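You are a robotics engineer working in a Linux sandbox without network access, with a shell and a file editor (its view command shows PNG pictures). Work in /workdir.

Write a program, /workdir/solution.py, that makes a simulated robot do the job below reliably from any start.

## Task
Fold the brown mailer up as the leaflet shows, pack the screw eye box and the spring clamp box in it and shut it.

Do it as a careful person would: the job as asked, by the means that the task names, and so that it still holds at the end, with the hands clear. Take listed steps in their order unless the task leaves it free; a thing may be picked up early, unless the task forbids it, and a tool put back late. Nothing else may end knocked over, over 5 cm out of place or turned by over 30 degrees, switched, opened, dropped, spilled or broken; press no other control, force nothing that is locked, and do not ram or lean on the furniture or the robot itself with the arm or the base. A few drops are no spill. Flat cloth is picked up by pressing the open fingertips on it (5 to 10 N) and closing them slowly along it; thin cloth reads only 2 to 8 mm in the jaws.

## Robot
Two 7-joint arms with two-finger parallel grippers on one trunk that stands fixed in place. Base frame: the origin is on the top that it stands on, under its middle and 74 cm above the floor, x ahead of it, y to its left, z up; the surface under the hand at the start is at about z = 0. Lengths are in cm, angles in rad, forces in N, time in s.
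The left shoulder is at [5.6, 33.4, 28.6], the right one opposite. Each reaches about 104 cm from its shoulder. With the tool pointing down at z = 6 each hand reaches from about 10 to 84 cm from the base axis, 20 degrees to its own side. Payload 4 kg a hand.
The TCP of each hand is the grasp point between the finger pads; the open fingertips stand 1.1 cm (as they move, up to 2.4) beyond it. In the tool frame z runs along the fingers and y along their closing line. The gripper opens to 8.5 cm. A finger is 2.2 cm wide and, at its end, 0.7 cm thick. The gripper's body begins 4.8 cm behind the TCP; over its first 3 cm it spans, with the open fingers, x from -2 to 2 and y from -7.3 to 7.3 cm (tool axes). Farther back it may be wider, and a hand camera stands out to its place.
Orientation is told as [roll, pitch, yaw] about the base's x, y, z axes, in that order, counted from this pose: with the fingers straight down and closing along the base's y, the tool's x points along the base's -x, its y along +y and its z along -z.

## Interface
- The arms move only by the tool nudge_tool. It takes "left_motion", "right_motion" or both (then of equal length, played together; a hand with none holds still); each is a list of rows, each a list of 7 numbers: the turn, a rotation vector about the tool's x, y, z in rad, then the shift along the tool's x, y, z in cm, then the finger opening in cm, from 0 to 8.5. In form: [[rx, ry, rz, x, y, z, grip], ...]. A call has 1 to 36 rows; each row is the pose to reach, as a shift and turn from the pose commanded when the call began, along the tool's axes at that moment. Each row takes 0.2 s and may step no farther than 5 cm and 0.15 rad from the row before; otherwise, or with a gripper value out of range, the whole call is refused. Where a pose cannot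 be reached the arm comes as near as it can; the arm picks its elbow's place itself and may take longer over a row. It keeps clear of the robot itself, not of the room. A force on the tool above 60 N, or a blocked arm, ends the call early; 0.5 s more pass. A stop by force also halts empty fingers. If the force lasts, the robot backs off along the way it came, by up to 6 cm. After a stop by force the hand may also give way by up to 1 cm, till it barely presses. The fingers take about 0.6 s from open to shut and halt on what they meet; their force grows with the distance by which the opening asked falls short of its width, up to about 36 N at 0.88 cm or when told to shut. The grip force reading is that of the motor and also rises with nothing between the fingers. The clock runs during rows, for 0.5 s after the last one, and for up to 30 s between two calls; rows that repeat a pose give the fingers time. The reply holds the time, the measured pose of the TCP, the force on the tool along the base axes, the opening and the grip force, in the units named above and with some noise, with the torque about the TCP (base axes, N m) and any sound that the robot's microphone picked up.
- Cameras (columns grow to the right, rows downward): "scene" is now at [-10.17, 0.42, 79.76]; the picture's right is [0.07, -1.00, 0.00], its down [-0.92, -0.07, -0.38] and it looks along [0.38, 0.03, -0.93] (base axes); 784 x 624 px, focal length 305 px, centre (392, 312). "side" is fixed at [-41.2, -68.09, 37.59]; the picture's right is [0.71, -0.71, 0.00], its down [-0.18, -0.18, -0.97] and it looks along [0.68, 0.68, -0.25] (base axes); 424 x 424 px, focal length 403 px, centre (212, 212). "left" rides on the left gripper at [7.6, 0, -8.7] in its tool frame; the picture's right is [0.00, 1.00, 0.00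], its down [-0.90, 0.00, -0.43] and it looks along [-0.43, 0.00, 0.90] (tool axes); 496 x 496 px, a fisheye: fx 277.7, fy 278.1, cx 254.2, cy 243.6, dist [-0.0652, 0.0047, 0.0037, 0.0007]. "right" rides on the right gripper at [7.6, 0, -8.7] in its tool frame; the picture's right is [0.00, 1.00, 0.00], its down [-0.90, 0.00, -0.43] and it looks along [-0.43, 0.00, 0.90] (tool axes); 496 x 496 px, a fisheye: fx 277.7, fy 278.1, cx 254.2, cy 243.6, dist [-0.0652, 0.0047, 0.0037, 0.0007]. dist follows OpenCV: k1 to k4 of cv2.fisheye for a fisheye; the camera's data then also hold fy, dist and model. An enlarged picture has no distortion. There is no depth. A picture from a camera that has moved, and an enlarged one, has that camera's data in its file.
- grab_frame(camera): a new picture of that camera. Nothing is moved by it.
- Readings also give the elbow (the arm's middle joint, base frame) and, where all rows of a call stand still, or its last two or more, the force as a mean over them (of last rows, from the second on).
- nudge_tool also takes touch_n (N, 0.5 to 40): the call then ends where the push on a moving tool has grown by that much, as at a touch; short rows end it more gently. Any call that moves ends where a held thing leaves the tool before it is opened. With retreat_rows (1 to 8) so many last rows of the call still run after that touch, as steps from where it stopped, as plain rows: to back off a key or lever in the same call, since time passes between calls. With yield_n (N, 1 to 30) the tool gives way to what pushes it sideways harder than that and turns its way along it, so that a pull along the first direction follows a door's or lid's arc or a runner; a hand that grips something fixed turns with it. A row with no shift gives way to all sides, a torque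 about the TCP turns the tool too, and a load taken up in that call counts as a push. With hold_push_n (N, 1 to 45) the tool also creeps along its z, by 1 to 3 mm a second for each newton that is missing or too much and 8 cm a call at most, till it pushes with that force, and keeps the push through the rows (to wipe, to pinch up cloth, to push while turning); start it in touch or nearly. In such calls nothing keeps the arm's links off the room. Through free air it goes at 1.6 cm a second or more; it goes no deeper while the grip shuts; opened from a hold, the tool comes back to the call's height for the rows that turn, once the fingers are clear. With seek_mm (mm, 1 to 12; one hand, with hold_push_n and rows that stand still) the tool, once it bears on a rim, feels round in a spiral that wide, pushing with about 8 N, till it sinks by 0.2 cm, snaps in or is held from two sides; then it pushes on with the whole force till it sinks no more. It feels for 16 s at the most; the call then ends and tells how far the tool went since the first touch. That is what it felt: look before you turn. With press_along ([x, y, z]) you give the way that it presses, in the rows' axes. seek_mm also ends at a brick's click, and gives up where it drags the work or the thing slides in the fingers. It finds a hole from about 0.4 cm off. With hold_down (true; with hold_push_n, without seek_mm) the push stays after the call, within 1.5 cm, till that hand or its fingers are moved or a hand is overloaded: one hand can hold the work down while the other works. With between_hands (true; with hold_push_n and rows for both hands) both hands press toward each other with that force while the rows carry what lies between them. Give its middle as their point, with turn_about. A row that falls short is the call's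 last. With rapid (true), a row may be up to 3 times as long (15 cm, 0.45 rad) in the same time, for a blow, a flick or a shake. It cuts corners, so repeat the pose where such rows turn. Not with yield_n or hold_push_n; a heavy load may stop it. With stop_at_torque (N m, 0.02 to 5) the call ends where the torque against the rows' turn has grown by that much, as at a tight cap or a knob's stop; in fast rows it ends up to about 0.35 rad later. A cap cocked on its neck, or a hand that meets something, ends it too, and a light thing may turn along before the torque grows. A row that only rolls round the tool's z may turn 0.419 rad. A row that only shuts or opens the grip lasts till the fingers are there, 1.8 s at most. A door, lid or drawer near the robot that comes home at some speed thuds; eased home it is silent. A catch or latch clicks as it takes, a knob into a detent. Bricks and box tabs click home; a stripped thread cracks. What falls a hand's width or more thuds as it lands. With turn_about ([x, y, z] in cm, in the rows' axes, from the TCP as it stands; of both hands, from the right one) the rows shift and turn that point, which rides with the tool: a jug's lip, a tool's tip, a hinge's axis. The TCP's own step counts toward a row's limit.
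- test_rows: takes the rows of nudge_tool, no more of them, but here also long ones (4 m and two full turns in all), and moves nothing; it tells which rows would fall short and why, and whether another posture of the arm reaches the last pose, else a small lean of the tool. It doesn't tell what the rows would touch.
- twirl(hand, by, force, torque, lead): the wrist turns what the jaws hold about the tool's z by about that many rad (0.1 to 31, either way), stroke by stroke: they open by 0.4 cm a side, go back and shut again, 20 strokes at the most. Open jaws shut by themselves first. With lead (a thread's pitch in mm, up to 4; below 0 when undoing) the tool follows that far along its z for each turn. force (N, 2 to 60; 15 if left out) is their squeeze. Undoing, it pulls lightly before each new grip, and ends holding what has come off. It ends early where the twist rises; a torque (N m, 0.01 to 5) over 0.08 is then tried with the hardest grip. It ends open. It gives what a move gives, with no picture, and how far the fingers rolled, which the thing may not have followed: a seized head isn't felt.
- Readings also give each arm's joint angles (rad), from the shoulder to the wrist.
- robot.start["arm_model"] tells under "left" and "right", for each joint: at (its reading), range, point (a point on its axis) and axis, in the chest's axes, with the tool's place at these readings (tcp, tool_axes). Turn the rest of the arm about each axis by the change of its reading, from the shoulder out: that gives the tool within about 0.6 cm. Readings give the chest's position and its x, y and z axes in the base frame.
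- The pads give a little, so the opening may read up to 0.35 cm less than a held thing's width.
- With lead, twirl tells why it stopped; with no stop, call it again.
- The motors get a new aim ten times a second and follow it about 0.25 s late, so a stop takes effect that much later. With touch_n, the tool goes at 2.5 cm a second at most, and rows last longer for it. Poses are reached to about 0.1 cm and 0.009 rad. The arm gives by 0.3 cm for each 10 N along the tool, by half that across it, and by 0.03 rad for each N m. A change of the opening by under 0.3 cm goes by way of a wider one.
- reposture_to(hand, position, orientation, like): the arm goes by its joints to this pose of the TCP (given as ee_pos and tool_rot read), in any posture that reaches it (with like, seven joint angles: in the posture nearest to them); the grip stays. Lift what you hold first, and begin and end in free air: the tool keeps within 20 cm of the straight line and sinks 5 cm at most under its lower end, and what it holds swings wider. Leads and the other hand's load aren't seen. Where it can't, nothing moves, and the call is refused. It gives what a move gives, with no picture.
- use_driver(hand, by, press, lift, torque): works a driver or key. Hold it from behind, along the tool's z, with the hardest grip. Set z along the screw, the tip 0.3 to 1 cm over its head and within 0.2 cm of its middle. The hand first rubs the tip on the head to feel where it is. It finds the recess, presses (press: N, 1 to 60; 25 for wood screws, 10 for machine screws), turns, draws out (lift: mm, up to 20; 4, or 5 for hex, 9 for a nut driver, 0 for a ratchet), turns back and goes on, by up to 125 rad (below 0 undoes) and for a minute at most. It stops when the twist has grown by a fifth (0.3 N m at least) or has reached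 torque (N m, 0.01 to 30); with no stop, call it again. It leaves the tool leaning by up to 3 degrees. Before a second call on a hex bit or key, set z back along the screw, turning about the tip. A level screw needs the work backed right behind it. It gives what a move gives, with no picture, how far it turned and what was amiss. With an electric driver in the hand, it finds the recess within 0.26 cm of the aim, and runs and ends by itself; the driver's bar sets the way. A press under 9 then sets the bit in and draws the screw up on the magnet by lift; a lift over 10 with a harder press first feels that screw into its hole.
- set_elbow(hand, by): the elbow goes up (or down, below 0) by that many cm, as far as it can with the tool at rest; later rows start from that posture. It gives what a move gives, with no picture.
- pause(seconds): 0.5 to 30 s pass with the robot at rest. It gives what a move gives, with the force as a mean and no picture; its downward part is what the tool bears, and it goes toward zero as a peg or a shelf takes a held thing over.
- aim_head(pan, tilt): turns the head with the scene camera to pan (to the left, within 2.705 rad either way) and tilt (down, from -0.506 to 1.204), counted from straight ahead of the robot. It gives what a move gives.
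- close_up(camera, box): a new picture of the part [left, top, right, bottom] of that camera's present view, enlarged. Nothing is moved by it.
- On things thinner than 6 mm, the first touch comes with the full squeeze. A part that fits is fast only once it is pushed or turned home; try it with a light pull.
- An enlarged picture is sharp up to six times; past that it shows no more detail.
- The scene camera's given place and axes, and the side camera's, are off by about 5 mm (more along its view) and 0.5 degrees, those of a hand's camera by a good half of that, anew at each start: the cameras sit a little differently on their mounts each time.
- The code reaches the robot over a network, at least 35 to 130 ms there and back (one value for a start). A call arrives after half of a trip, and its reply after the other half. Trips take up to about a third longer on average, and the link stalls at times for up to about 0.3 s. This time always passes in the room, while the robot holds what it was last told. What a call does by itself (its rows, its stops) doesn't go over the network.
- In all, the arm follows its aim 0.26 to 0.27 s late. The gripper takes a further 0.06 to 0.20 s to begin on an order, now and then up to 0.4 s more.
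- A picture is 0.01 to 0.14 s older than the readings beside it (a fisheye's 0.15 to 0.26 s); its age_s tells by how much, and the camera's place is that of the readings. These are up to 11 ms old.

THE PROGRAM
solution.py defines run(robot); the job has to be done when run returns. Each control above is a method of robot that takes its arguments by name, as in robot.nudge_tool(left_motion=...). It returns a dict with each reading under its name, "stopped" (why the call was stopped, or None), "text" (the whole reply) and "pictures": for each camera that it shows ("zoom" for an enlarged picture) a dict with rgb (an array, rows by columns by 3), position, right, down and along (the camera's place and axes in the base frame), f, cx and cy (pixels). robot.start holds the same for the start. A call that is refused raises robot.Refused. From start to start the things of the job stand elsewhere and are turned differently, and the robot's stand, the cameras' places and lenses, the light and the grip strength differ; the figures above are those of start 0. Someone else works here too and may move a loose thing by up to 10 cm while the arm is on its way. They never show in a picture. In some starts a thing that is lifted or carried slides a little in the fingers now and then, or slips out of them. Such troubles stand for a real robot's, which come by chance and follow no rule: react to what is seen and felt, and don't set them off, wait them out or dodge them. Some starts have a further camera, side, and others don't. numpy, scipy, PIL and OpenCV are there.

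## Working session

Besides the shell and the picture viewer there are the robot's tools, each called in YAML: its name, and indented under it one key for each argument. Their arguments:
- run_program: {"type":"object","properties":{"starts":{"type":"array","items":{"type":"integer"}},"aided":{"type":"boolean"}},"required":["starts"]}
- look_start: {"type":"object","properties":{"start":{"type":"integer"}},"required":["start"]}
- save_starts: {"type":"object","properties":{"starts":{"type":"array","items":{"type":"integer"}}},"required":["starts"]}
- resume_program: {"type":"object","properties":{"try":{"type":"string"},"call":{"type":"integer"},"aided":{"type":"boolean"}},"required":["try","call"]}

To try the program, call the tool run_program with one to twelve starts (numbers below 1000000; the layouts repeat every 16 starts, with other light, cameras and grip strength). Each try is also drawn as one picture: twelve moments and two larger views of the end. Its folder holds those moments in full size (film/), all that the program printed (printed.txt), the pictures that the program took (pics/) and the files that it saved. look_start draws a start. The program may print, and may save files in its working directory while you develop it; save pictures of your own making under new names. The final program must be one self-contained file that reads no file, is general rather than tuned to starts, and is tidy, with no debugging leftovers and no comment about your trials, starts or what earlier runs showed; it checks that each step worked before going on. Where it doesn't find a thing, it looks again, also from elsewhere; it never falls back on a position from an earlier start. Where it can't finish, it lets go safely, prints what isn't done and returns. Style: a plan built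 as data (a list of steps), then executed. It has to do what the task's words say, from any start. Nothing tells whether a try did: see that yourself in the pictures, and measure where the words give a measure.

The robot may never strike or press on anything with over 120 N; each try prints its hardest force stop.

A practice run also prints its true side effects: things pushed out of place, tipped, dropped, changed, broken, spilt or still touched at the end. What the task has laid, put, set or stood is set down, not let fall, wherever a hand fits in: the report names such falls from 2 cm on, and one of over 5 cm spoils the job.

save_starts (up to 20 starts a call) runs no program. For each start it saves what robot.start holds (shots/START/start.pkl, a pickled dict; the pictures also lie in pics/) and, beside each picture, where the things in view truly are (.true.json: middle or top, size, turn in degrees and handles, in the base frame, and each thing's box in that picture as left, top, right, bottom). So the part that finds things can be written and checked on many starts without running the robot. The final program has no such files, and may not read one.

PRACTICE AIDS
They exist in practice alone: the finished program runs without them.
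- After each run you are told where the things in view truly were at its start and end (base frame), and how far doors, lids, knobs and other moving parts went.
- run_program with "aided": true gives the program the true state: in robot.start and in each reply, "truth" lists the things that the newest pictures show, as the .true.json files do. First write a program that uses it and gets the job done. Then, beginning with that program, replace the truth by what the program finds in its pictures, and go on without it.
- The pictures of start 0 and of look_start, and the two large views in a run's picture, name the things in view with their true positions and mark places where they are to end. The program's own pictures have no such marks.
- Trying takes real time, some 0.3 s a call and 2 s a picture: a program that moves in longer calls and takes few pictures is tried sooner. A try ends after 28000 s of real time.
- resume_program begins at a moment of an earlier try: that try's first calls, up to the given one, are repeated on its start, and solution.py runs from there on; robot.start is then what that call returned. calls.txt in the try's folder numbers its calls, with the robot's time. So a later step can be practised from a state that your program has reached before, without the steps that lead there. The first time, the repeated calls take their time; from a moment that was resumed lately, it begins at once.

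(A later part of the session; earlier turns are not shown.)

```bash
cd /workdir && cat src/d_stages.py
```

```text
# ---------------------------------------------------------------- the job as steps
#
# A stage is written for a "work" hand on the mailer's +u side and a "hold" hand on its -u side.
# cast() mirrors it where needed and gives the two roles to the left and the right hand.

Step = namedtuple("Step", "action paths options")
Stage = namedtuple("Stage", "steps folds sweep held_before held_after")
Task = namedtuple("Task", "rank name stage choices")


def step(action, work=(), hold=(), **options):
    paths = {"work": work, "hold": hold}
    return Step(action, {role: [p] if isinstance(p, Stance) else p for role, p in paths.items() if p}, options)


def cast(steps, work_hand, side=1):
    hands = {"work": work_hand, "hold": OTHER[work_hand]}
    return [Step(action, {hands[role]: [mirrored(s, side) for s in path] for role, path in paths.items()}, options)
            for action, paths, options in steps]


def above(s, z):
    return shifted(s, UP * (z - s.tip[2]))


def opened(s, grip):
    return shifted(s, grip=grip)


def card_points(*states):
    """Points on the card as its creases go through these states."""
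    between = [{name: a.get(name, 0) * (1 - t) + b[name] * t for name in b}
               for a, b in zip(states, states[1:]) for t in (0.2, 0.45, 0.7)]
    points = np.vstack([Shape(MAILER, folds).cloud for folds in (*states, *between)])
    points = points[np.argsort(-norm(points))]
    return points[np.unique(np.rint(points / 3), axis=0, return_index=True)[1]]


def rolled_points(points, side, pivot, angle):
    about = vec(-side * pivot, 0, 0)
    return about + (points - about) @ ry(side * angle)


def wall_grip(high=False):
    """The pinch on the front wall by which the mailer is held and carried; high, it clears the contents."""
    return stance((-5.5, -5.4, 3 if high else 1.4), tool(180))


def rolled_grip(pivot, angle):
    return swung(wall_grip(), ry(-angle), vec(-pivot, 0, 0))


def take_wall(high, angle):
    """The closing fingers follow the wall from this angle to upright."""
    def astride(a, play):
        low, top = grip.tip[2] * cos(a), 5.4 * cos(a)
        return shifted(grip, (0, -(low + top) / 2, grip.tip[2] * (sin(a) - 1)), grip=max(top - low + play, 1))

    grip = wall_grip(high)
    wide = shifted(astride(angle, 0), (0, -1.5 + 2 * cos(angle), 0), grip=7.5)
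    closing = [astride(a, 0.3) for a in np.arange(angle, 90, 8)]
    return [step("reach", hold=above(wide, 9)),
            step("look"),
            step("move", hold=[above(wide, 9), wide, astride(angle, 2), *closing] + [shifted(grip, 0.3 * UP)] * 3 + [grip]),
            step("take", hold=grip)]


def leave_wall(high):
    grip = wall_grip(high)
    wide = shifted(grip, (0, -1.5, 0), grip=5)
    return [step("move", hold=[opened(grip, 1.3)] * 4 + [wide, above(wide, 9)]), step("leave")]


def front_wall(folds, side, lean):
    """One stroke pries the wall's edge off the table by friction, a second gets under it."""
    def pad(angle, radius, lift=0.0, u=-2.5, tilt=6):
        edge = vec(u, -5.4 - radius * cos(angle), lift + radius * sin(angle))
        return stance(edge + rx(tilt) @ vec(0, 1.75, 0), tool(180, 0, -tilt), 3.5)

    floor, grip = stance((1.8, 3, CARD + 1.1 * sin(lean)), tool(0, lean), 6.5), wall_grip()
    steps = [
        step("reach", work=above(floor, 4), hold=pad(0, 6.3, 4)),
        step("look"),
        step("move", work=above(floor, 1.5), hold=pad(0, 6.3, 0.8)),
        step("press", work=floor, push=(0, -6, -37)),
        step("press", hold=pad(0, 6.1), push=(0, 0, -2.5)),
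        step("find_edge", hold=pad(0, 5.3), push=(0, 13.5, -3)),
        step("move", hold=[pad(a, 5.3 + 0.3 * sin(a)) for a in range(4, 45, 4)], pace=1, bearing=True),
        step("move", hold=[pad(35, 5), pad(25, 6.5), pad(0, 6.3, 0.8, tilt=12), pad(0, 6.3, 0.2, -5.5, 17)]
             + [pad(a, 4.6, -1.1, -5.5, 17) for a in range(15, 86, 10)], pace=1.5),
        step("move", hold=[shifted(grip, (0, 0.6, 0), grip=3), opened(grip, 1.2), grip, grip], pace=1.5),
        step("move", work=above(floor, 9)),
        step("take", hold=grip),
    ]
    return Stage(steps, {**folds, "front": 48}, card_points(folds, {**folds, "front": 90}), False, True)


def back_wall(folds, side):
    """The blank is rolled till a wing stands clear; lifted by that wing, floor and back wall rise in turn."""
    def pad(floor, wall, depth=1.8, push=0.2):
        slope = floor + wall
        lean, grip = np.interp(slope, [7, 25, 45, 80], [23, 18, 18, 4]), np.interp(slope, [20, 60], [8.5, 5])
        edge = vec(10.2, -5.4 - push, 0.15) + rx(floor) @ vec(0, 10.8, 0) + rx(slope) @ vec(0, 14.8, 0)
        return stance(edge - rx(-lean) @ vec(0, grip / 2, depth), tool(0, 0, lean), grip)

    pivot, roll = 18, 9
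    near = pad(7, 0, 2.6, -1.5)
    after = {**folds, "front": 79, "back": 9, "floor": 7, "lid": 1, ("wing", 1): 1, ("wing", -1): 1}
    steps = [
        step("reach", work=above(near, 9)),
        step("look"),
        step("move", work=above(near, 9), hold=rolled_grip(pivot, roll)),
        step("move", work=[near, pad(7, 0, 2.6, 0.4)], pace=1.5),
        step("move", work=[pad(12, 0, 2.2, 0.3), pad(18, 0)], hold=[rolled_grip(pivot, 5), wall_grip()], pace=2),
        step("move", work=[pad(25, 0), pad(32, 3), pad(38, 6, 2, 0.1)]
             + [pad(43, a, 2.2, 0) for a in (13, 20, 28, 36, 44, 50, 56)], pace=2),
        step("wait", seconds=1.5),
        step("move", work=[pad(43, 35, 2.2, 0), pad(30, 27, 2, -0.5), pad(15, 22, 2, -1), pad(0, 20, 1.5, -2),
                           above(pad(0, 20, 1.5, -2), 14)], pace=3),
        step("see_folded", folds=after, creases=["back"]),
    ]
    lifted = [vec(0, -5.4, 0) + (card_points({**folds, "front": 90 + a, "back": a}) + [0, 5.4, 0]) @ rx(-a)
              for a in (12, 28, 45)]
    sweep = np.vstack(lifted + [rolled_points(card_points(folds), side, pivot, roll)])
    return Stage(steps, after, sweep, True, True)


def creases(folds, side):
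    """Both walls are pressed far over, so that they spring back to upright and no farther."""
    def behind(wall, angle, radius, u=3.0, lean=0):
        v = 5.4 + radius * cos(angle) + 0.15 * sin(angle) + np.interp(angle, [90, 135], [1.25, 0.65])
        return stance((u, wall * v, 0.15 + radius * sin(angle) - 0.15 * cos(angle) + 1.1 * sin(lean)), tool(0, lean))

    def under_flap(angle, gap=0.0):
        """The fingers lie aslant under the flap's side edge, close to the lid."""
        edge = vec(7.7 + gap, 5.4, 0.15) + rx(angle) @ vec(0, np.interp(angle, [16, 50], [17.6, 16.3]), -0.15)
        return stance(edge + (0, 1.25 * sin(angle), 0) + ry(35) @ vec(1.1, 0, -2.4), tool(0, 35))

    far_side = stance((-19, 0, CARD + 0.1), tool(180, -7), 7.6)
    ears_bent = {(ear, s): angle for ear, angle in (("front ear", -11), ("back ear", -27)) for s in (1, -1)}
    flat = {**folds, "floor": 0}
    after = {**flat, "front": 87, "back": 88, **ears_bent}
    steps = [
        step("reach", work=above(under_flap(11.5, 2.5), 7), hold=above(far_side, 4)),
        step("look"),
        step("move", work=under_flap(11.5, 2.5), hold=above(far_side, 1.3)),
        step("press", hold=far_side, push=(0, 0, -30)),
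        step("move", work=[under_flap(11.5), under_flap(16, -0.2)], pace=1.2),
        step("move", work=[under_flap(a, -0.3) for a in range(24, 88, 9)]
             + [behind(1, a, 13.3, 6.8, 35) for a in (97, 108, 120)] + [behind(1, 128, 12.5, 5, 20)], pace=2),
        step("move", work=[behind(1, 132, 10), behind(1, 134, 6)], pace=2),
        step("move", work=[behind(1, a, 6) for a in (141, 148, 155, 161)], pace=0.4),
        step("move", work=behind(1, 165, 6), pace=0.04),
        step("wait", seconds=2.5),
        step("move", work=[behind(1, 134, 6), behind(1, 131, 12)]
             + [behind(1, a, 17.5) for a in (126, 112, 100, 88, 74)]
             + [stance((3, v, z), tool(0)) for v, z in ((12, 23), (-12.5, 23), (-12.5, 0.8), (-11, 1.6), (-9.2, 2.8))]
             + [behind(-1, a, np.interp(a, [90, 130], [3.5, 4.6])) for a in (90, 105, 120, 134)], pace=3.5),
        step("move", work=[behind(-1, a, 4.6) for a in (144, 154, 164)], pace=0.4),
        step("wait", seconds=2),
        step("move", work=[behind(-1, a, 4.4) for a in (130, 110, 90, 70)] + [stance((3, -9, 9), tool(0))], pace=3),
        step("move", hold=above(far_side, 9)),
        step("see_folded", folds=after, creases=["back"]),
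    ]
    sweep = card_points(flat, {**flat, "back": 90}, {**flat, "back": 160})
    return Stage(steps, after, sweep, False, False)


def ears(folds, side):
    """The back ear is drawn round under the wing by an open finger, the front ear pushed by the shut ones.
    Each is then pinched where it should stand."""
    back = [stance(tip, tool(*angles), grip) for tip, angles, grip in (
        ((17.6, 7.8, 1.7), (30, 19, 6), 8.5), ((14.4, 6.9, 1.7), (32, 25, 6), 8.5), ((15.2, 4.6, 1.3), (30, 20, 6), 8.5),
        ((13.9, 1.3, 1.3), (10, 18, 4), 8), ((11.6, 0.4, 1.4), (-18, 18, -2), 6), ((9.6, 0.5, 1.6), (-50, 12, -11), 4.5),
        ((7.2, 1.4, 1.5), (-85, 7, -16), 4), ((5, 1.7, 1.3), (-90, 6, -17), 4), ((3.6, 3.05, 1.2), (-90, 6, -22), 4))]
    front = [stance((u, v, 2.4), tool(-90, 8)) for u, v in (
        (13.2, -9), (13.9, -6.6), (13.5, -4.6), (12.2, -2.8), (10.4, -1.4), (8.6, -1.2), (7.2, -1.9), (6.3, -2.95))]

    def feel_ear(v, lean, then):
        pinch = stance((9, v, 2.4), tool(-90, 4, lean))
        return [step("move", work=[above(opened(pinch, 3.5), z) for z in (7, 2.4)] + [opened(pinch, 1), pinch, pinch], pace=3),
                step("feel", work=pinch, what="ear"),
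                step("move", work=[opened(pinch, 2)] * 3 + [above(opened(pinch, 2), 7), *then])]

    steps = [
        step("reach", work=above(back[0], 8)),
        step("press", hold=wall_grip(), push=(0, 0, -13)),
        step("look"),
        step("move", work=[above(back[0], 8)] + back, pace=2),
        step("wait", seconds=1.5),
        step("move", work=[back[-2], back[-3], shifted(back[-3], (0, -1, 5.4))]),
        *feel_ear(1.7, -14, [above(front[0], 7), front[0]]),
        step("move", work=front[1:], pace=1.5),
        step("wait", seconds=1.5),
        step("move", work=[*front[:-5:-1], above(front[-4], 7)]),
        *feel_ear(-2, 0, []),
        step("move", work=above(front[-4], 9), hold=wall_grip()),
    ]
    after = {**folds, ("front ear", side): 87, ("back ear", side): 87}
    return Stage(steps, after, card_points(folds), True, True)


def side_wall(folds, side):
    """The back wall is pushed upright by its wing, lest its ear jam the roll. The mailer is then tipped
    to get under the side wall's edge, and that wall is raised, rolled in, pinched and pressed home."""
    def ramp(u, z, lean=25, gap=0.0):
        axes = tool(-90, lean, -5)
        return stance(vec(u, -0.4, z) + 2.3 * axes[:, 2] + ry(lean) @ vec(1.25 + gap, 0, 0), axes)

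    def raised(angle):
        edge = ry(-angle) @ vec(11.3, 0, -0.15)
        return ramp(9.3 + edge[0], 0.25 + edge[2], np.interp(angle, [30, 80], [25, 0]))

    def astride(inner, z, grip):
        return stance((inner + grip / 2, -0.9, z), tool(-90, 0, -7), grip)

    pivot = 9.4 if ("outer", -side) in folds else 20.6
    roll = np.degrees(np.arcsin(6 / (20.6 + pivot)))
    near, pinch, top = ramp(20.3, 5.4, gap=1.2), astride(8.95, 2.4, 0), stance((8.9, 0.5, 6.05), tool(-90, 0, -12))
    righting = [stance((u, v, 12), tool(-90, 10)) for u, v in ((16.5, 10), (11.8, 11.5), (11.8, 5.9), (11.8, 8), (17, 7.5))]
    steps = [
        step("reach", work=righting[0]),
        step("look"),
        step("move", work=righting + [shifted(near, (1, 0, 4))], pace=2),
        step("move", work=[shifted(near, (1, 0, 2)), near], hold=rolled_grip(pivot, roll), pace=2),
        step("move", work=ramp(20.3, 5.4)),
        step("move", work=[ramp(19.9, 5.5), raised(30)], hold=[rolled_grip(pivot, roll / 2), wall_grip()]),
        step("move", work=[raised(a) for a in (45, 60, 75, 90)], pace=2.5),
        step("move", work=[astride(8.3, 9.2, 0), astride(6.3, 8.2, 0), astride(4.8, 6.7, 0)], pace=2),
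        step("move", work=astride(5.3, 6.6, 5.8), pace=0.5),
        step("move", work=[astride(*row) for row in (
            (5.3, 4.8, 5.4), (5.2, 3.2, 4.6), (5.8, 2, 3.7), (7, 1, 2.5), (8, 0.9, 1.5), (8.6, 0.9, 0.7),
            (8.95, 0.9, 0), (8.95, 0.9, 0))], pace=2),
        step("move", work=[above(opened(pinch, 1.3), z) for z in (0.9, 0.9, 0.9, 2.4)] + [pinch] * 3, pace=1),
        step("move", work=[above(pinch, 1.2), above(opened(pinch, 1), 0.9), above(opened(pinch, 1), 0.8)], pace=0.25),
        step("move", work=[above(opened(pinch, 2.5), z) for z in (0.8, 0.8, 7.5)] + [above(top, 7.5), above(top, 6.8)]),
        step("press", work=top, push=(0, 0, -16)),
        step("move", work=above(top, 9)),
        step("listen", sound="click"),
    ]
    after = {**folds, ("outer", side): 90, ("top", side): 90, ("inner", side): 90}
    sweep = np.vstack([card_points(folds, {**folds, ("outer", side): 90}),
                       rolled_points(card_points(folds), side, pivot, roll)])
    return Stage(steps, after, sweep, True, True)


def box_grip(name, lean, end):
    """A grip across a small box, in its frame; the camera and the lean are toward this end."""
    offset = 1.4 if lean < 25 else 0
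    grip = stance((offset, 0, 0.35 + 1.1 * sin(lean)), tool(0, lean), BOXES[name][1] - 1)
    return swung(grip, rz(end), vec(0, 0, 0))


def pick_box(name, grip, height):
    width = BOXES[name][1]
    wide = opened(grip, width + 2.6)
    return [step("reach", work=above(wide, 7), frame=name),
            step("look", frame=name),
            step("go_astride", work=wide, frame=name),
            step("move", work=[opened(grip, width + 0.6), grip, grip], frame=name),
            step("move", work=above(grip, height), frame=name, pace=2),
            step("take", work=grip, frame=name)]


def slide_box(name, way, camera, lean):
    """Draws a box toward this heading under the shut fingertips."""
    top = stance((0, 0, BOXES[name][2] + 1.1 * sin(lean)), rz(way) @ tool(camera, lean))
    end = shifted(top, rz(way) @ vec(7, 0, 0))
    return [step("reach", work=above(top, 7), frame=name),
            step("look", frame=name),
            step("move", work=shifted(top, UP), frame=name),
            step("press", work=top, frame=name, push=(0, 0, -5)),
            step("move", work=[end, above(end, 7)], frame=name, pace=1, bearing=True)]


def pack(folds, side, name, u, lean):
    """The two boxes lie side by side, each from the front wall to the back wall."""
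    down = shifted(placed(box_grip(name, lean, 0), vec(u, 0.2, -90)), CARD * UP)
    free = opened(down, BOXES[name][1] + 0.6)
    steps = [
        step("reach", work=shifted(down, (0, -2.5, 8))),
        step("look"),
        step("set_down", work=[shifted(down, 7 * UP), free]),
        step("move", work=shifted(free, (0, -0.5, 8)), pace=2),
        step("see_packed", name=name),
    ]
    return Stage(steps, folds, card_points(folds), False, False)


LID_HINGE = vec(0, 5.4, 5.65)


def on_lid(s, lid):
    """A stance given from the hinge of the upright lid, with the lid tilted forward."""
    return shifted(swung(s, rx(lid), vec(0, 0, 0)), LID_HINGE)


def flap(folds, side):
    """The flap is pinched from the side and turned; it keeps enough spring to hold the lid shut."""
    def pinch(angle, grip=0.0, draw=0):
        s = swung(stance((4, 0, 12.7), tool(0, 55), grip), rx(angle), vec(0, 0, 10.4))
        return shifted(on_lid(s, 0), draw=draw)

    steps = [
        step("reach", work=pinch(0, 6, 7)),
        step("look"),
        step("move", work=[pinch(0, 6, 7), pinch(0, 6), pinch(0, 2), pinch(0), pinch(0)]),
        step("feel", work=pinch(0), what="flap"),
        step("move", work=[pinch(a) for a in range(14, 113, 14)]),
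        step("wait", seconds=1.5),
        step("feel", work=pinch(112), what="flap"),
        step("move", work=[pinch(a) for a in range(98, -11, -27)] + [pinch(0, 3)] * 3 + [pinch(0, 3, 7)]),
    ]
    return Stage(steps, {**folds, "flap": 12}, card_points(folds), True, True)


def over_lid(lid, radius, gap=0.0):
    """The shut fingers bear on the lid, this far from its hinge."""
    return stance(LID_HINGE + rx(lid) @ vec(-3.5, 0.15 + gap, radius) + [0, 1.1, 0.1], tool(-90, -14))


def wings(folds, side):
    """Both hands fold the wings in and tilt the lid, and one presses it down. The wings then hold it ajar."""
    def wing(angle, lid=0, grip=0.0, draw=0.0):
        s = swung(stance((10.8, 0, 5.8), tool(0), grip), rz(-angle), vec(8.2, 0, 0))
        return shifted(on_lid(s, lid), draw=draw)

    def both(action, path, **options):
        return step(action, work=path, hold=[mirrored(s) for s in path], **options)

    after = {**folds, "front": 90, "back": 90, "lid": 66, ("wing", 1): 90, ("wing", -1): 90}
    drawn = wing(90, 42, 2.5, 4.2)
    away = [wing(90, 42, 2.5)] * 3 + [drawn, shifted(drawn, (4.5, 0, 0.5), grip=1)]
    steps = [
        both("reach", [wing(0, 0, 4.5, 6)]),
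        step("look"),
        both("move", [wing(0, 0, 4.5, 6), wing(0, 0, 4.5), wing(0, 0, 1.5), wing(0), wing(0)]),
        both("feel", [wing(0)], what="wing"),
        both("move", [wing(a) for a in (15, 30, 45, 60, 75, 93)]
             + [wing(93, 10), wing(93, 20), wing(92, 31), wing(90, 42)]),
        step("move", hold=[mirrored(s) for s in away]
             + [stance((-13, 2, 14), tool(-90, -5)), over_lid(42, 7.5, 2), over_lid(42, 7.5)], pace=3),
        step("move", work=away + [stance((12, -9, 16.5), tool(-90, 8))], pace=3),
        step("move", hold=[over_lid(50, 7)] + [over_lid(lid, 6.6) for lid in (60, 73, 86)], pace=0.6),
        step("wait", seconds=1.5),
        step("move", hold=[over_lid(60, 6.6), over_lid(60, 5, 3)], pace=1.5),
        step("see_folded", folds=after, creases=["lid"]),
    ]
    return Stage(steps, after, card_points(folds), False, False)


def flap_edge(folds):
    rotation, shift = panel_frames(folds)["flap"]
    return rotation @ vec(0, 26, CARD / 2) + shift


def shut(folds, side):
    """One hand backs the mailer while the other pushes the flap's edge in over the front wall.
    That hand then bears on the wall, and the flap slides down its fingers as the lid is pressed."""
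    def guide(v, z, back=-4):
        """The shut fingers, with their rear face at v."""
        return stance((2.8, v - 1.1, z + 0.2), tool(-90, 14, back))

    def backstop(gap, z=3.2):
        return stance((-0.5, 6.6 + gap, z), tool(-90, -14, 4), 8.5)

    _, v, z = edge = flap_edge(folds)
    after = {**folds, "lid": 90, "flap": 90}
    steps = [
        step("reach", work=guide(v - 3, z + 3, 10), hold=backstop(1.5, 9)),
        step("look"),
        step("move", hold=[backstop(1.5), backstop(0)], pace=1.5),
        step("meet_flap", work=[guide(v - 3, z - 1.4, 10), guide(v - 0.3, z - 1.7, 10), guide(-7.7, z - 2.9, 7),
                                guide(-6.9, 6.2, 3), guide(-4.6, 6)], edge=edge, shares=(1, 1, 0.6, 0, 0)),
        step("press", work=guide(-4.6, 5.55), push=(0, 4, -18)),
        step("move", hold=[backstop(1.5), backstop(1.5, 9), over_lid(42, 6.6, 2), over_lid(42, 6.6)], pace=2.5),
        step("move", hold=[over_lid(lid, 6.6) for lid in (55, 66, 77)], pace=0.6),
        step("move", work=[guide(-4.6, 6.3), guide(-6.5, 7), guide(-7, 11)], pace=1.5),
        step("move", hold=over_lid(88, 6.6), pace=0.5),
        step("press", hold=over_lid(90, 6.6), push=(0, 0, -12)),
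        step("wait", seconds=1.5),
        step("move", hold=over_lid(90, 6.6, 5), pace=1.5),
        step("see_folded", folds=after, creases=["lid"]),
    ]
    return Stage(steps, after, card_points(folds), False, False)


def choices(**options):
    return [dict(zip(options, values)) for values in itertools.product(*options.values())]


# Tasks of equal rank may be done in either order.
JOB = [
    Task(1, "raise the front wall", front_wall, choices(side=(1, -1), lean=(6, 22))),
    Task(2, "raise the back wall", back_wall, choices(side=(1, -1))),
    Task(3, "crease both walls", creases, choices(side=(1, -1))),
    Task(4, "fold in the right ears", ears, choices(side=[1])),
    Task(4, "fold in the left ears", ears, choices(side=[-1])),
    Task(5, "roll in the right wall", side_wall, choices(side=[1])),
    Task(5, "roll in the left wall", side_wall, choices(side=[-1])),
    Task(6, "pack the screw eye box", pack, choices(side=[1], name=["screw eye box"], u=[-2.7], lean=(5, 20))),
    Task(7, "pack the spring clamp box", pack, choices(side=[1], name=["spring clamp box"], u=[3.3], lean=(5, 20))),
    Task(8, "fold the flap", flap, choices(side=(1, -1))),
    Task(9, "tuck in the wings", wings, choices(side=(1, -1))),
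    Task(10, "tuck in the flap and shut the lid", shut, choices(side=(1, -1))),
]
```

```bash
cd /workdir && cat src/e_planner.py src/f_motion.py
```

```text
# ---------------------------------------------------------------- planning

def penalty(slack):
    """The cost of a margin, counted in cells of carrying."""
    return np.where(slack <= -2, np.inf, 40 * np.exp(-np.clip(slack, -2, 20)))


def key_stances(steps):
    """The stances of both hands wherever one of them has moved on noticeably."""
    now = {}
    for _, paths, _ in steps:
        for i in range(max(map(len, paths.values()), default=0)):
            moved = {hand: s for hand, path in paths.items() for s in path[i:i + 1] if hand not in now
                     or norm(s.tip - now[hand].tip) + 20 * abs(s.axes - now[hand].axes).max() > 4}
            if moved:
                now.update(moved)
                yield list(moved), dict(now)


def box_discs(pose):
    return to_world(pose, [(-2.3, 0, 0), (2.3, 0, 0)])


class Planner:
    """Chooses where the mailer lies for each stage, which hand does what, and how it gets there.

    A state is a cell of a grid of poses and a grasp: none, or the work hand and side of a held mailer.
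    """
    GRASPS = [None] + list(itertools.product(HANDS, (1, -1)))
    CELL = vec(2, 2, 10)
    TAKE, LEAVE, START_CARRY, START_DRAG, DRAG, CLEAR_AWAY = 14, 4, 3, 25, 4, 30
    BOX_RADIUS, AWKWARD_GRIP, LEANS = 4.2, 20, range(0, 50, 8)

    def __init__(self, room, poses, tasks, folds):
        self.room, self.poses, self.tasks, self.folds = room, dict(poses), tasks, folds
        self.loose = [task.choices[0]["name"] for task in tasks if task.stage is pack]
        start = poses[MAILER]
        self.low = vec(*np.minimum([4, -52], start[:2] - start[:2] % self.CELL[:2]), -180) + start % self.CELL
        high = vec(*np.maximum(52, start[:2] + 1), self.low[2] + 355)
        axes = [np.arange(*span) for span in zip(self.low, high, self.CELL)]
        self.size = tuple(map(len, axes))
        self.grid = pose_grid(*axes)
        self.solved, self.holding = {}, {}

    def cell(self, poses):
        index = np.rint((poses - self.low) / self.CELL).astype(int).T
        return np.ravel_multi_index(index, self.size, mode=("clip", "clip", "wrap"))

    def arm_cost(self, steps, poses, cost):
        """Adds the cost of the arms' margins in these steps, at each of the poses."""
        slack, twists = np.full((3, len(poses)), 20.0), np.zeros((2, len(poses)))
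        alive = np.flatnonzero(cost < np.inf)
        for moved, stances in key_stances(steps):
            if not len(alive):
                break
            postures = {hand: Posture(hand, placed(s, poses[alive])) for hand, s in stances.items()}
            margins = {}
            for hand in moved:
                row, posture = HANDS.index(hand), postures[hand]
                wound_through = abs(posture.last_joint - twists[row, alive]) > 180
                margins[row], twists[row, alive] = posture.room_slack(self.room) - 99 * wound_through, posture.last_joint
            if len(postures) == 2:
                a, b = postures.values()
                margins[2] = ball_gap(a.limbs, a.limb_radii, b.limbs, b.limb_radii) * 1.5 - 1.5
            for row, margin in margins.items():
                slack[row, alive] = np.minimum(slack[row, alive], margin)
            alive = alive[slack[:, alive].min(0) > -2]
        return cost + penalty(slack).sum(0)

    def card_cost(self, points, supports, cost):
        """Adds the cost of the card's margins: to the room, to the table's edge and to the loose boxes."""
        cost = cost + penalty(self.room.inset(to_world(self.grid, supports)).min(1))
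        alive = np.flatnonzero(cost < np.inf)
        world = to_world(self.grid[alive], points)
        low = world[:, points[:, 2] < 2.5]
        cost[alive] += penalty(self.room.gap(world, card=True).min(1)) - np.minimum(self.room.inset(low).min(1), 0)
        for name in self.loose:
            gap = np.min([norm(low - disc).min(1) for disc in box_discs(self.poses[name])], 0)
            cost[alive] += (gap < self.BOX_RADIUS + 0.5) * self.CLEAR_AWAY / 3
        return cost

    def hold_costs(self, high):
        """For each grasp, the arm's cost of holding the wall and of taking or leaving it."""
        if high not in self.holding:
            on_table = np.where(self.room.inset(self.grid * [1, 1, 0]) > 3, 0, np.inf)
            self.holding[high] = [np.array([self.arm_cost(cast(steps, *grasp), self.grid, on_table)
                                            for grasp in self.GRASPS[1:]])
                                  for steps in ([step("take", hold=wall_grip(high))], take_wall(high, 70))]
        return self.holding[high]

    def clutter(self, name):
        """What stands up from the table round a box: the card and the other box."""
        card = to_world(self.poses[MAILER], Shape(MAILER, self.folds).cloud)
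        boxes = [to_world(self.poses[other], Shape(other, {}).cloud) for other in self.loose if other != name]
        return cKDTree(np.vstack([card[card[:, 2] > 1], *boxes]))

    def cheapest(self, name, options):
        """Of ways to handle a loose box, each a cost and steps: the least cost with that of the margins, and its index."""
        pose, clutter, costs = self.poses[name], self.clutter(name), []
        for cost, steps in options:
            balls = [Posture(hand, s).balls() for hand, s in self.world_stances(steps, pose)]
            gap = min((clutter.query(middles)[0] - radii).min() for middles, radii in balls)
            costs.append(self.arm_cost(steps, pose[None], vec(cost + penalty(1 + 4 * gap)))[0])
        return min(costs), np.argmin(costs)

    def best_grip(self, name, hand, leans):
        """The cost of the cheapest grip on a loose box where it lies, and that grip."""
        ways = list(itertools.product(leans, (0, 180)))
        cost, best = self.cheapest(name, [(lean / 10, cast(pick_box(name, box_grip(name, lean, end), 9), hand))
                                          for lean, end in ways])
        return cost, box_grip(name, *ways[best])

    def draw_out(self, name):
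        """Steps that slide a box out of a place where it cannot be gripped."""
        options = []
        for way in range(0, 360, 30):
            end = to_world(self.poses[name], [(7 * cos(way), 7 * sin(way), 1)])[0]
            free = min(self.room.gap(end), self.room.inset(end), self.clutter(name).query(end)[0], 14)
            options += [(norm(end - vec(25, 0, 0)) - 8 * free, cast(slide_box(name, way, camera, lean), hand))
                        for camera, lean, hand in itertools.product(range(0, 360, 90), (0, 15, 30), HANDS)]
        cost, best = self.cheapest(name, options)
        if cost == np.inf:
            raise Trouble(f"the {name} is out of reach")
        return self.make_way(options[best][1], self.poses[name]) + options[best][1]

    def fetch_cost(self, hand, name, lean, **_):
        direct = self.best_grip(name, hand, [lean])[0] + penalty(norm(self.grid[:, :2] - self.poses[name][:2]) - 20)
        return direct, self.best_grip(name, hand, self.LEANS)[0] + self.CLEAR_AWAY

    def solve(self, tasks, folds):
        """The cost to finish from every state, the ways to go on, and the costs of moving between states."""
        key = tuple(task.name for task in tasks)
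        if not tasks:
            return np.zeros((len(self.GRASPS), len(self.grid))), None, None, None
        if key in self.solved:
            return self.solved[key]
        floor = level(PANELS["floor"].outline, 0)
        lying = self.card_cost(card_points(folds), floor, np.zeros(len(self.grid)))
        value, ways = np.full((len(self.GRASPS), len(self.grid)), np.inf), []
        for task in (task for task in tasks if task.rank == tasks[0].rank):
            for choice, hand in itertools.product(task.choices, HANDS):
                stage = task.stage(folds, **choice)
                steps = cast(stage.steps, hand, choice["side"])
                holding = cast([step("take", hold=wall_grip(self.is_filled(tasks)))], hand, choice["side"]) * stage.held_before
                cost = self.arm_cost(holding + steps, self.grid, np.where(lying < np.inf, 0, np.inf))
                pressed = [path[0].tip for action, paths, _ in steps if action == "press" for path in paths.values()]
                cost = self.card_cost(stage.sweep, [*floor, *pressed], cost)
                if task.stage is pack:
                    cost += np.minimum(*self.fetch_cost(hand, **choice))
                grasp = self.GRASPS.index((hand, choice["side"]))
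                before, after = grasp * stage.held_before, grasp * stage.held_after
                cost += self.solve([other for other in tasks if other is not task], stage.folds)[0][after]
                value[before] = np.minimum(value[before], cost)
                ways.append((cost, before, after, task, choice, hand, stage._replace(steps=steps)))
        hold, regrip = self.hold_costs(self.is_filled(tasks))
        regrip = regrip + (0 if folds and folds.get("lid", 0) < 30 else np.inf)
        toll = lying / 4 + np.vstack([np.full(len(self.grid), np.inf if folds else self.DRAG), 1 + hold / 4])
        self.solved[key] = self.spread(value, toll, regrip), ways, toll, regrip
        return self.solved[key]

    @staticmethod
    def is_filled(tasks):
        return sum(task.stage is pack for task in tasks) < len(BOXES)

    def spread(self, value, toll, regrip):
        cross = ndimage.generate_binary_structure(3, 1)[None]
        while True:
            beside = ndimage.minimum_filter(np.pad(value.reshape(-1, *self.size), [(0, 0)] * 3 + [(1, 1)], "wrap"),
                                            footprint=cross, mode="nearest")[..., 1:-1]
            better = np.minimum(value, beside.reshape(value.shape) + toll)
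            better[0] = np.minimum(better[0], (better[1:] + regrip).min(0) + self.TAKE)
            better[1:] = np.minimum(better[1:], better[0] + regrip + self.LEAVE)
            if (better == value).all():
                return value
            value = better

    def straighten(self, path, toll):
        """Drops the corners of a path of poses where the straight line is no tighter."""
        line = np.linspace(path[0], path[-1], len(path))
        if len(path) < 4 or toll[self.cell(line)].sum() < 1.15 * toll[self.cell(np.array(path))].sum():
            return [path[-1]]
        corner = 1 + np.argmax(norm((path - line) / self.CELL)[1:-1])
        return self.straighten(path[:corner + 1], toll) + self.straighten(path[corner:], toll)

    def plan(self):
        """The steps that finish the job, or else those that must come before it can be planned."""
        for name in self.loose:
            if min(self.best_grip(name, hand, self.LEANS)[0] for hand in HANDS) > self.AWKWARD_GRIP:
                return self.draw_out(name)
        tasks, folds, pose, held = self.tasks, self.folds, self.poses[MAILER], 0
        steps, path, swept, clearing = [], [pose], [], []
        if self.solve(tasks, folds)[0][held, self.cell(pose)] == np.inf:
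            raise Trouble("the arms cannot work on the mailer where it lies")
        while tasks:
            value, ways, toll, regrip = self.solve(tasks, folds)
            cell, high = self.cell(pose), self.is_filled(tasks)
            saved = 1e-6 if len(path) > 1 else self.START_CARRY if folds else self.START_DRAG
            moves = [(way[0][cell] - saved, "work", way) for way in ways if way[1] == held]
            moves += [(value[held, self.cell(pose + shift)] + toll[held, cell], "shift", shift)
                      for shift in (*np.diag(self.CELL), *np.diag(-self.CELL))]
            moves += [(value[0, cell] + regrip[held - 1, cell] + self.LEAVE, "regrip", 0)] if held else [
                (value[i + 1, cell] + cost + self.TAKE, "regrip", i + 1) for i, cost in enumerate(regrip[:, cell])]
            _, kind, detail = min(moves, key=lambda move: move[0])
            swept.append(to_world(pose, card_points(folds)))
            if kind == "shift":
                pose = pose + detail
                path.append(pose)
                continue
            if len(path) > 1:
                steps += self.transport(path, toll[held], self.GRASPS[held], high)
                path = [pose]
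            if kind == "regrip":
                new = cast(leave_wall(high) if held else take_wall(high, folds["front"]), *self.GRASPS[held or detail])
                steps += new if held else self.make_way(new, pose) + new
                held = detail
            else:
                _, _, held, task, choice, hand, stage = detail
                new = stage.steps
                if task.stage is pack:
                    clearing += self.clear_away(hand, choice, cell, np.vstack(swept))
                    name = choice["name"]
                    pick = cast(pick_box(name, self.best_grip(name, hand, [choice["lean"]])[1], 4), hand)
                    steps += self.make_way(new, pose, self.world_stances(pick, self.poses[name])) + pick
                steps += new + [step("finish", task=task, folds=stage.folds)]
                swept.append(to_world(pose, stage.sweep))
                tasks, folds = [other for other in tasks if other is not task], stage.folds
            swept += [Posture(hand, s).balls()[0] for hand, s in self.world_stances(new, pose)]
        return clearing + steps

    @staticmethod
    def world_stances(steps, pose):
        return [(hand, placed(stances[hand], pose)) for moved, stances in key_stances(steps) for hand in moved]

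    def make_way(self, steps, pose, more=()):
        """Parks the hand that these steps leave idle."""
        busy = [*more, *self.world_stances(steps, pose)]
        return [step("park", hand=OTHER[busy[0][0]], clear_of=[s for _, s in busy])]

    def transport(self, path, toll, grasp, high):
        corners = self.straighten(path, toll)
        if grasp is None:
            return [step("drag", goal=corner) for corner in corners]
        grips = [placed(mirrored(wall_grip(high), grasp[1]), pose) for pose in path]
        return [step("park", hand=grasp[0], clear_of=grips), step("carry", corners=[path[0], *corners])]

    def clear_away(self, hand, choice, cell, swept):
        """Steps that first set a box aside, if it lies in the mailer's way or cannot be packed from where it is."""
        name, swept = choice["name"], cKDTree(swept[swept[:, 2] < 4] * [1, 1, 0])
        direct, indirect = self.fetch_cost(hand, **choice)
        if direct[cell] <= indirect and swept.query(box_discs(self.poses[name]))[0].min() > self.BOX_RADIUS:
            return []
        grip, width = self.best_grip(name, hand, self.LEANS)[1], BOXES[name][1]
        pick, spots = cast(pick_box(name, grip, 4), hand), self.grid * [1, 1, 0]
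        cost = penalty(self.room.inset(spots) - 5) + penalty(self.room.gap(spots) / 3 - 2)
        cost += penalty(swept.query(spots)[0] - 6) + penalty(norm(spots - spots[cell]) - 20)
        cost += norm(spots[:, :2] - self.poses[name][:2]) / 6 + abs(wrap(self.grid[:, 2] - self.poses[name][2])) / 60
        for other in set(self.loose) - {name}:
            cost += penalty(norm(spots[:, :2] - self.poses[other][:2]) - 13)
        cost = self.arm_cost(pick, self.grid, cost)
        cost = np.min([self.arm_cost(cast(pick_box(name, box_grip(name, choice["lean"], end), 9), hand), self.grid, cost)
                       for end in (0, 180)], 0)
        if cost.min() == np.inf:
            raise Trouble(f"there is no free place for the {name}")
        spot = self.grid[cost.argmin()]
        down = placed(grip, spot)
        put = cast([step("reach", work=above(down, 4), frame=None),
                    step("set_down", work=[above(down, 4), opened(down, width + 2)], frame=None),
                    step("move", work=above(opened(down, width + 2), 6), frame=None)], hand)
        way = self.make_way(put, vec(0, 0, 0), self.world_stances(pick, self.poses[name]))
        self.poses[name] = spot
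        return way + pick + put


# ---------------------------------------------------------------- moving

def tcp(s):
    return s.tip - s.axes[:, 2] * finger_reach(s.grip)


def turn_between(a, b):
    return Rotation.from_matrix(a.axes.T @ b.axes).as_rotvec(degrees=True)


def blend(a, b, t):
    return Stance(a.tip + (b.tip - a.tip) * t, a.axes @ turn(turn_between(a, b) * t), a.grip + (b.grip - a.grip) * t)


def to_polar(hand, s, twist_near):
    """A stance as the wrist's bearing and distance from the shoulder, the tip's height, the twist and the lean."""
    along = s.axes[:, 2]
    lean = unit(np.cross(along, UP)) * np.degrees(np.arccos(np.clip(-along[2], -1, 1)))
    wrist = (s.tip - along * WRIST_TO_TCP - SHOULDER[hand])[:2]
    twist = heading((turn(-lean) @ s.axes)[:, 0]) - heading(wrist)
    return vec(heading(wrist), norm(wrist), s.tip[2], twist_near + wrap(twist - twist_near), *lean[:2])


def from_polar(hand, polar, grip):
    bearing, distance, height, twist, lean_x, lean_y = polar.T
    axes = turn(np.stack([lean_x, lean_y, 0 * height], -1)) @ rz(bearing + twist) @ tool(0)
    tip = SHOULDER[hand] + (distance * rz(bearing)[..., 0].T).T + axes[..., 2] * WRIST_TO_TCP
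    tip[..., 2] = height
    return Stance(tip, axes, grip)


class Arms:
    """Moves the hands through stances given in the robot's frame."""

    def __init__(self, robot):
        self.robot, self.reply, self.heard, self.room = robot, robot.start, "", None
        self.aim = {hand: self.measured(hand, np.clip(self.width(hand), 0, 8.5)) for hand in HANDS}

    def width(self, hand):
        return self.reply[hand + "_grip_width"]

    def force(self, hand):
        return vec(*self.reply[hand + "_ft_force"])

    def measured(self, hand, grip):
        axes = Rotation.from_euler("xyz", self.reply[hand + "_tool_rot"]).as_matrix() @ tool(180)
        return stance(self.reply[hand + "_ee_pos"] + axes[:, 2] * finger_reach(grip), axes, grip)

    def balls(self, hand):
        return Posture(hand, self.aim[hand], vec(*self.reply[hand + "_elbow"])).balls()

    def polar(self, hand):
        last_joint = np.degrees(self.reply[hand + "_joint angles"][6])
        return to_polar(hand, self.aim[hand], last_joint if hand == "right" else -last_joint)

    def settle(self, hand):
        """In free air, takes most of what the hand is off by as a steady error that later moves make up for."""
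        now = self.measured(hand, self.aim[hand].grip)
        self.aim[hand] = shifted(now, np.clip(0.4 * (self.aim[hand].tip - now.tip), -0.12, 0.12))

    def wait(self, seconds):
        self.reply = self.robot.pause(seconds=seconds)

    def play(self, paths, pace=4.0, swing=8.0):
        """Goes through the stances, both hands in step, by at most so many cm and degrees a row."""
        def subdivided(goals):
            for last, goal in zip([self.aim, *goals], goals):
                count = int(max(max(norm(tcp(s) - tcp(last[hand])) / pace, norm(turn_between(last[hand], s)) / swing,
                                    abs(s.grip - last[hand].grip) / 2.6) for hand, s in goal.items())) + 1
                for k in range(1, count + 1):
                    yield {hand: blend(last[hand], s, k / count) for hand, s in goal.items()}

        rows = [{hand: path[min(i, len(path) - 1)] for hand, path in paths.items()}
                for i in range(max(map(len, paths.values())))]
        while rows:
            rows = list(subdivided(rows))
            count, twist = self.safe_stretch(rows[:36])
            rows = rows[self.send(rows[:count], rapid=pace > 5 or swing > 8.5):]
            for hand in paths if twist > 8 else ():
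                self.raise_elbow(hand)

    def safe_stretch(self, rows):
        """A hand's twist draws its elbow aside. Gives how many rows may be played before that is seen to, and their twist."""
        twists = {hand: np.maximum.accumulate([abs(turn_between(self.aim[hand], row[hand])[2]) for row in rows])
                  for hand in rows[0]}
        count = min(np.searchsorted(twists[hand], np.clip(1.5 * self.elbow_room(hand), 12, 45)) for hand in twists)
        count = max(count, 1)
        return count, max(twist[count - 1] for twist in twists.values())

    def send(self, rows, **options):
        """Gives the number of rows that were played."""
        motions = {hand + "_motion": [
            [*np.radians(turn_between(aim, row[hand])).tolist(), *((tcp(row[hand]) - tcp(aim)) @ aim.axes).tolist(),
             float(np.clip(row[hand].grip, 0, 8.5))] for row in rows] for hand, aim in self.aim.items() if hand in rows[0]}
        self.reply = self.robot.nudge_tool(**motions, **options)
        text = self.reply["text"]
        self.heard += "".join(re.findall("heard: .*", text))
        self.aim.update(rows[-1])
        if not self.reply["stopped"] and "out of reach" not in text:
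            return len(rows)
        stop = re.search(r"stopped in row (\d+)", text)
        played = min(int(stop[1]), len(rows)) if stop else len(rows)
        row, meant = rows[played - 1], {**self.aim, **rows[played - 1]}
        self.aim.update({hand: self.measured(hand, s.grip) for hand, s in (meant if stop else row).items()})
        if "touch_n" in options:
            return played
        if "left the tool" in text:
            self.play({hand: [s] for hand, s in meant.items()}, pace=1)
        elif self.reply["stopped"] or any(norm(self.aim[hand].tip - s.tip) > 1.5 or norm(turn_between(self.aim[hand], s)) > 6
                                          for hand, s in row.items()):
            raise Trouble(f"an arm stopped short ({self.reply['stopped'] or 'out of reach'})",
                          {hand: s for hand, s in row.items() if hand + " hand" in text})
        return played

    def lower(self, hand, s, start, end, force):
        """Sinks from one height above this stance to another. Tells whether a touch has ended that early."""
        self.play({hand: [shifted(s, start * UP)]}, pace=1.5)
        self.send([{hand: shifted(s, z * UP)} for z in np.linspace(start, end, 13)[1:]], touch_n=force)
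        return bool(self.reply["stopped"])

    def put_down(self, hand, s):
        """Lowers a load to this stance, or till it touches, and opens the fingers."""
        holding = opened(s, self.aim[hand].grip)
        self.lower(hand, holding, 2.4, -0.2, 6)
        self.play({hand: [opened(self.measured(hand, holding.grip), s.grip)] * 4})

    def press(self, goals, push):
        """Leans on from these stances till each hand pushes with this force."""
        give, tolerance = 1 / vec(13, 13, 30), vec(1.8, 1.8, 1.2) + vec(0.02, 0.02, 0.08) * norm(push)
        leans = dict.fromkeys(goals, 0.65 * push * give)
        for _ in range(9):
            self.play({hand: [shifted(s, leans[hand])] * 3 for hand, s in goals.items()}, pace=0.7)
            lack = {hand: push + self.force(hand) for hand in goals}
            if all((abs(lack[hand]) < tolerance).all() for hand in goals):
                return
            for hand in goals:
                in_the_air = norm(self.force(hand)) < 1.5
                leans[hand] = leans[hand] + np.clip(lack[hand] * give + 0.12 * in_the_air * unit(push), -0.6, 0.6)
        if any(dot(self.force(hand), push) > -0.6 * dot(push, push) for hand in goals):
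            raise Trouble("a hand found nothing to press on")

    def route(self, hand, goal, card, loaded):
        """The best of many ways through free air: its least margin beyond that of its ends, and its corners."""
        start, end = self.polar(hand), to_polar(hand, goal, Posture(hand, goal).last_joint)
        routes = []
        for height, distance in itertools.product((8, 15, 25, 33), (None, 27, 44)):
            corners = np.array([start, start, (start + end) / 2, end, end])
            corners[1:4, 2] = np.maximum(corners[1:4, 2], height)
            corners[2, 1] = distance or corners[2, 1]
            routes.append(corners)
        routes, random = np.array(routes), np.random.default_rng(0)
        for spread in (1, 1, 1, 0.6, 0.6, 0.3, 0.3):
            samples = np.linspace(routes[:, :-1], routes[:, 1:], 10, axis=2)
            posture = Posture(hand, from_polar(hand, samples.reshape(-1, 6), max(goal.grip, self.aim[hand].grip)))
            middles, radii = posture.balls()
            in_room, tips = posture.room_slack(self.room), posture.stance.tip
            load = np.minimum(card.query(tips)[0] - 3, self.room.inset(tips) / 2 + 1) if loaded else in_room
            slack = np.min([in_room, ball_gap(middles, radii, *self.balls(OTHER[hand])) + 1.5,
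                            (card.query(middles, distance_upper_bound=14)[0] - radii).min(-1), load], 0)
            slack = slack.reshape(len(routes), -1)
            strides = norm(np.diff(middles.reshape(*slack.shape, -1, 3), axis=1)).max(-1)
            best = ((1 + 8 * np.exp(1.5 - slack[:, 1:] / 1.2)) * strides).sum(1).argmin()
            corners = routes[best]
            if slack[best].min() > min(4, *slack[best, [0, -1]]) - 0.3:
                break
            routes = np.array([corners] * 60)
            routes[1:, 1:4, :4] += random.normal(0, spread * vec(12, 5, 6, 25), (59, 3, 4)) * (random.random((59, 3, 1)) < 0.6)
            routes[:, 1:4, 2] = np.maximum(routes[:, 1:4, 2], 8)
            routes[:, 1:4, 3] = np.clip(routes[:, 1:4, 3], *sorted((start[3], end[3])))
            routes[:, (1, 3), 3] = start[3], end[3]
        return slack[best].min() - min(slack[best, 0], in_room[-1], 0), corners

    def follow(self, hand, corners, grip, pace):
        """The wrist's twist would draw the elbow aside, so legs that twist go by the joints."""
        self.raise_elbow(hand)
        path = []
        if abs(corners[1] + corners[3] - 2 * corners[2]).max() < 1:
            corners = corners[[0, 1, 3, 4]]
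        for i, (a, b) in enumerate(zip(corners, corners[1:])):
            opening = grip if i else self.aim[hand].grip
            if abs(b[3] - a[3]) > 25 or (i == len(corners) - 3 and self.elbow_drift(hand) > 6):
                self.play({hand: path + [from_polar(hand, a, opening)]}, pace, 17)
                for polar in np.linspace(a, b, int(max(abs(b - a) / [70, 18, 18, 400, 14, 14])) + 2)[1:]:
                    self.repose(hand, from_polar(hand, polar, opening))
                path = []
            else:
                size = max(norm(from_polar(hand, b, 0).tip - from_polar(hand, a, 0).tip) / pace, abs(b - a).max() / 17)
                path += [from_polar(hand, polar, opening) for polar in np.linspace(a, b, int(1.1 * size + 1.99))[1:]]
        self.play({hand: path + [from_polar(hand, corners[-1], grip)]}, pace, 17)
        self.settle(hand)

    def elbow_drift(self, hand):
        return norm(self.reply[hand + "_elbow"] - Posture(hand, self.aim[hand]).elbow)

    def elbow_room(self, hand):
        return self.room.wall_gap(vec(*self.reply[hand + "_elbow"])) - 7

    def repose(self, hand, s):
        """Goes by the joints to the posture that has the elbow up."""
        posture, sign = Posture(hand, s), 1 if hand == "right" else -1
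        bearing = heading(posture.wrist - SHOULDER[hand])
        links = np.diff([SHOULDER[hand], posture.elbow, posture.wrist], axis=0) @ rz(bearing)
        upper, fore = np.degrees(np.unwrap(np.arctan2(links[:, 0], links[:, 2])))
        joints = np.radians([sign * bearing, upper, 0, fore - upper,
                             sign * posture.roll, posture.bend, sign * posture.last_joint])
        self.reply = self.robot.reposture_to(hand=hand, position=tcp(s).tolist(), like=joints.tolist(),
                                             orientation=Rotation.from_matrix(s.axes @ tool(180)).as_euler("xyz").tolist())
        self.aim[hand] = self.measured(hand, s.grip) if self.reply["stopped"] else s
        if self.reply["stopped"]:
            raise Trouble(f"an arm stopped short ({self.reply['stopped']})", {hand: s})

    def raise_elbow(self, hand):
        if self.elbow_drift(hand) > np.clip(self.elbow_room(hand) / 2, 4, 7):
            self.reply = self.robot.set_elbow(hand=hand, by=20)
            self.aim[hand] = self.measured(hand, self.aim[hand].grip)
```

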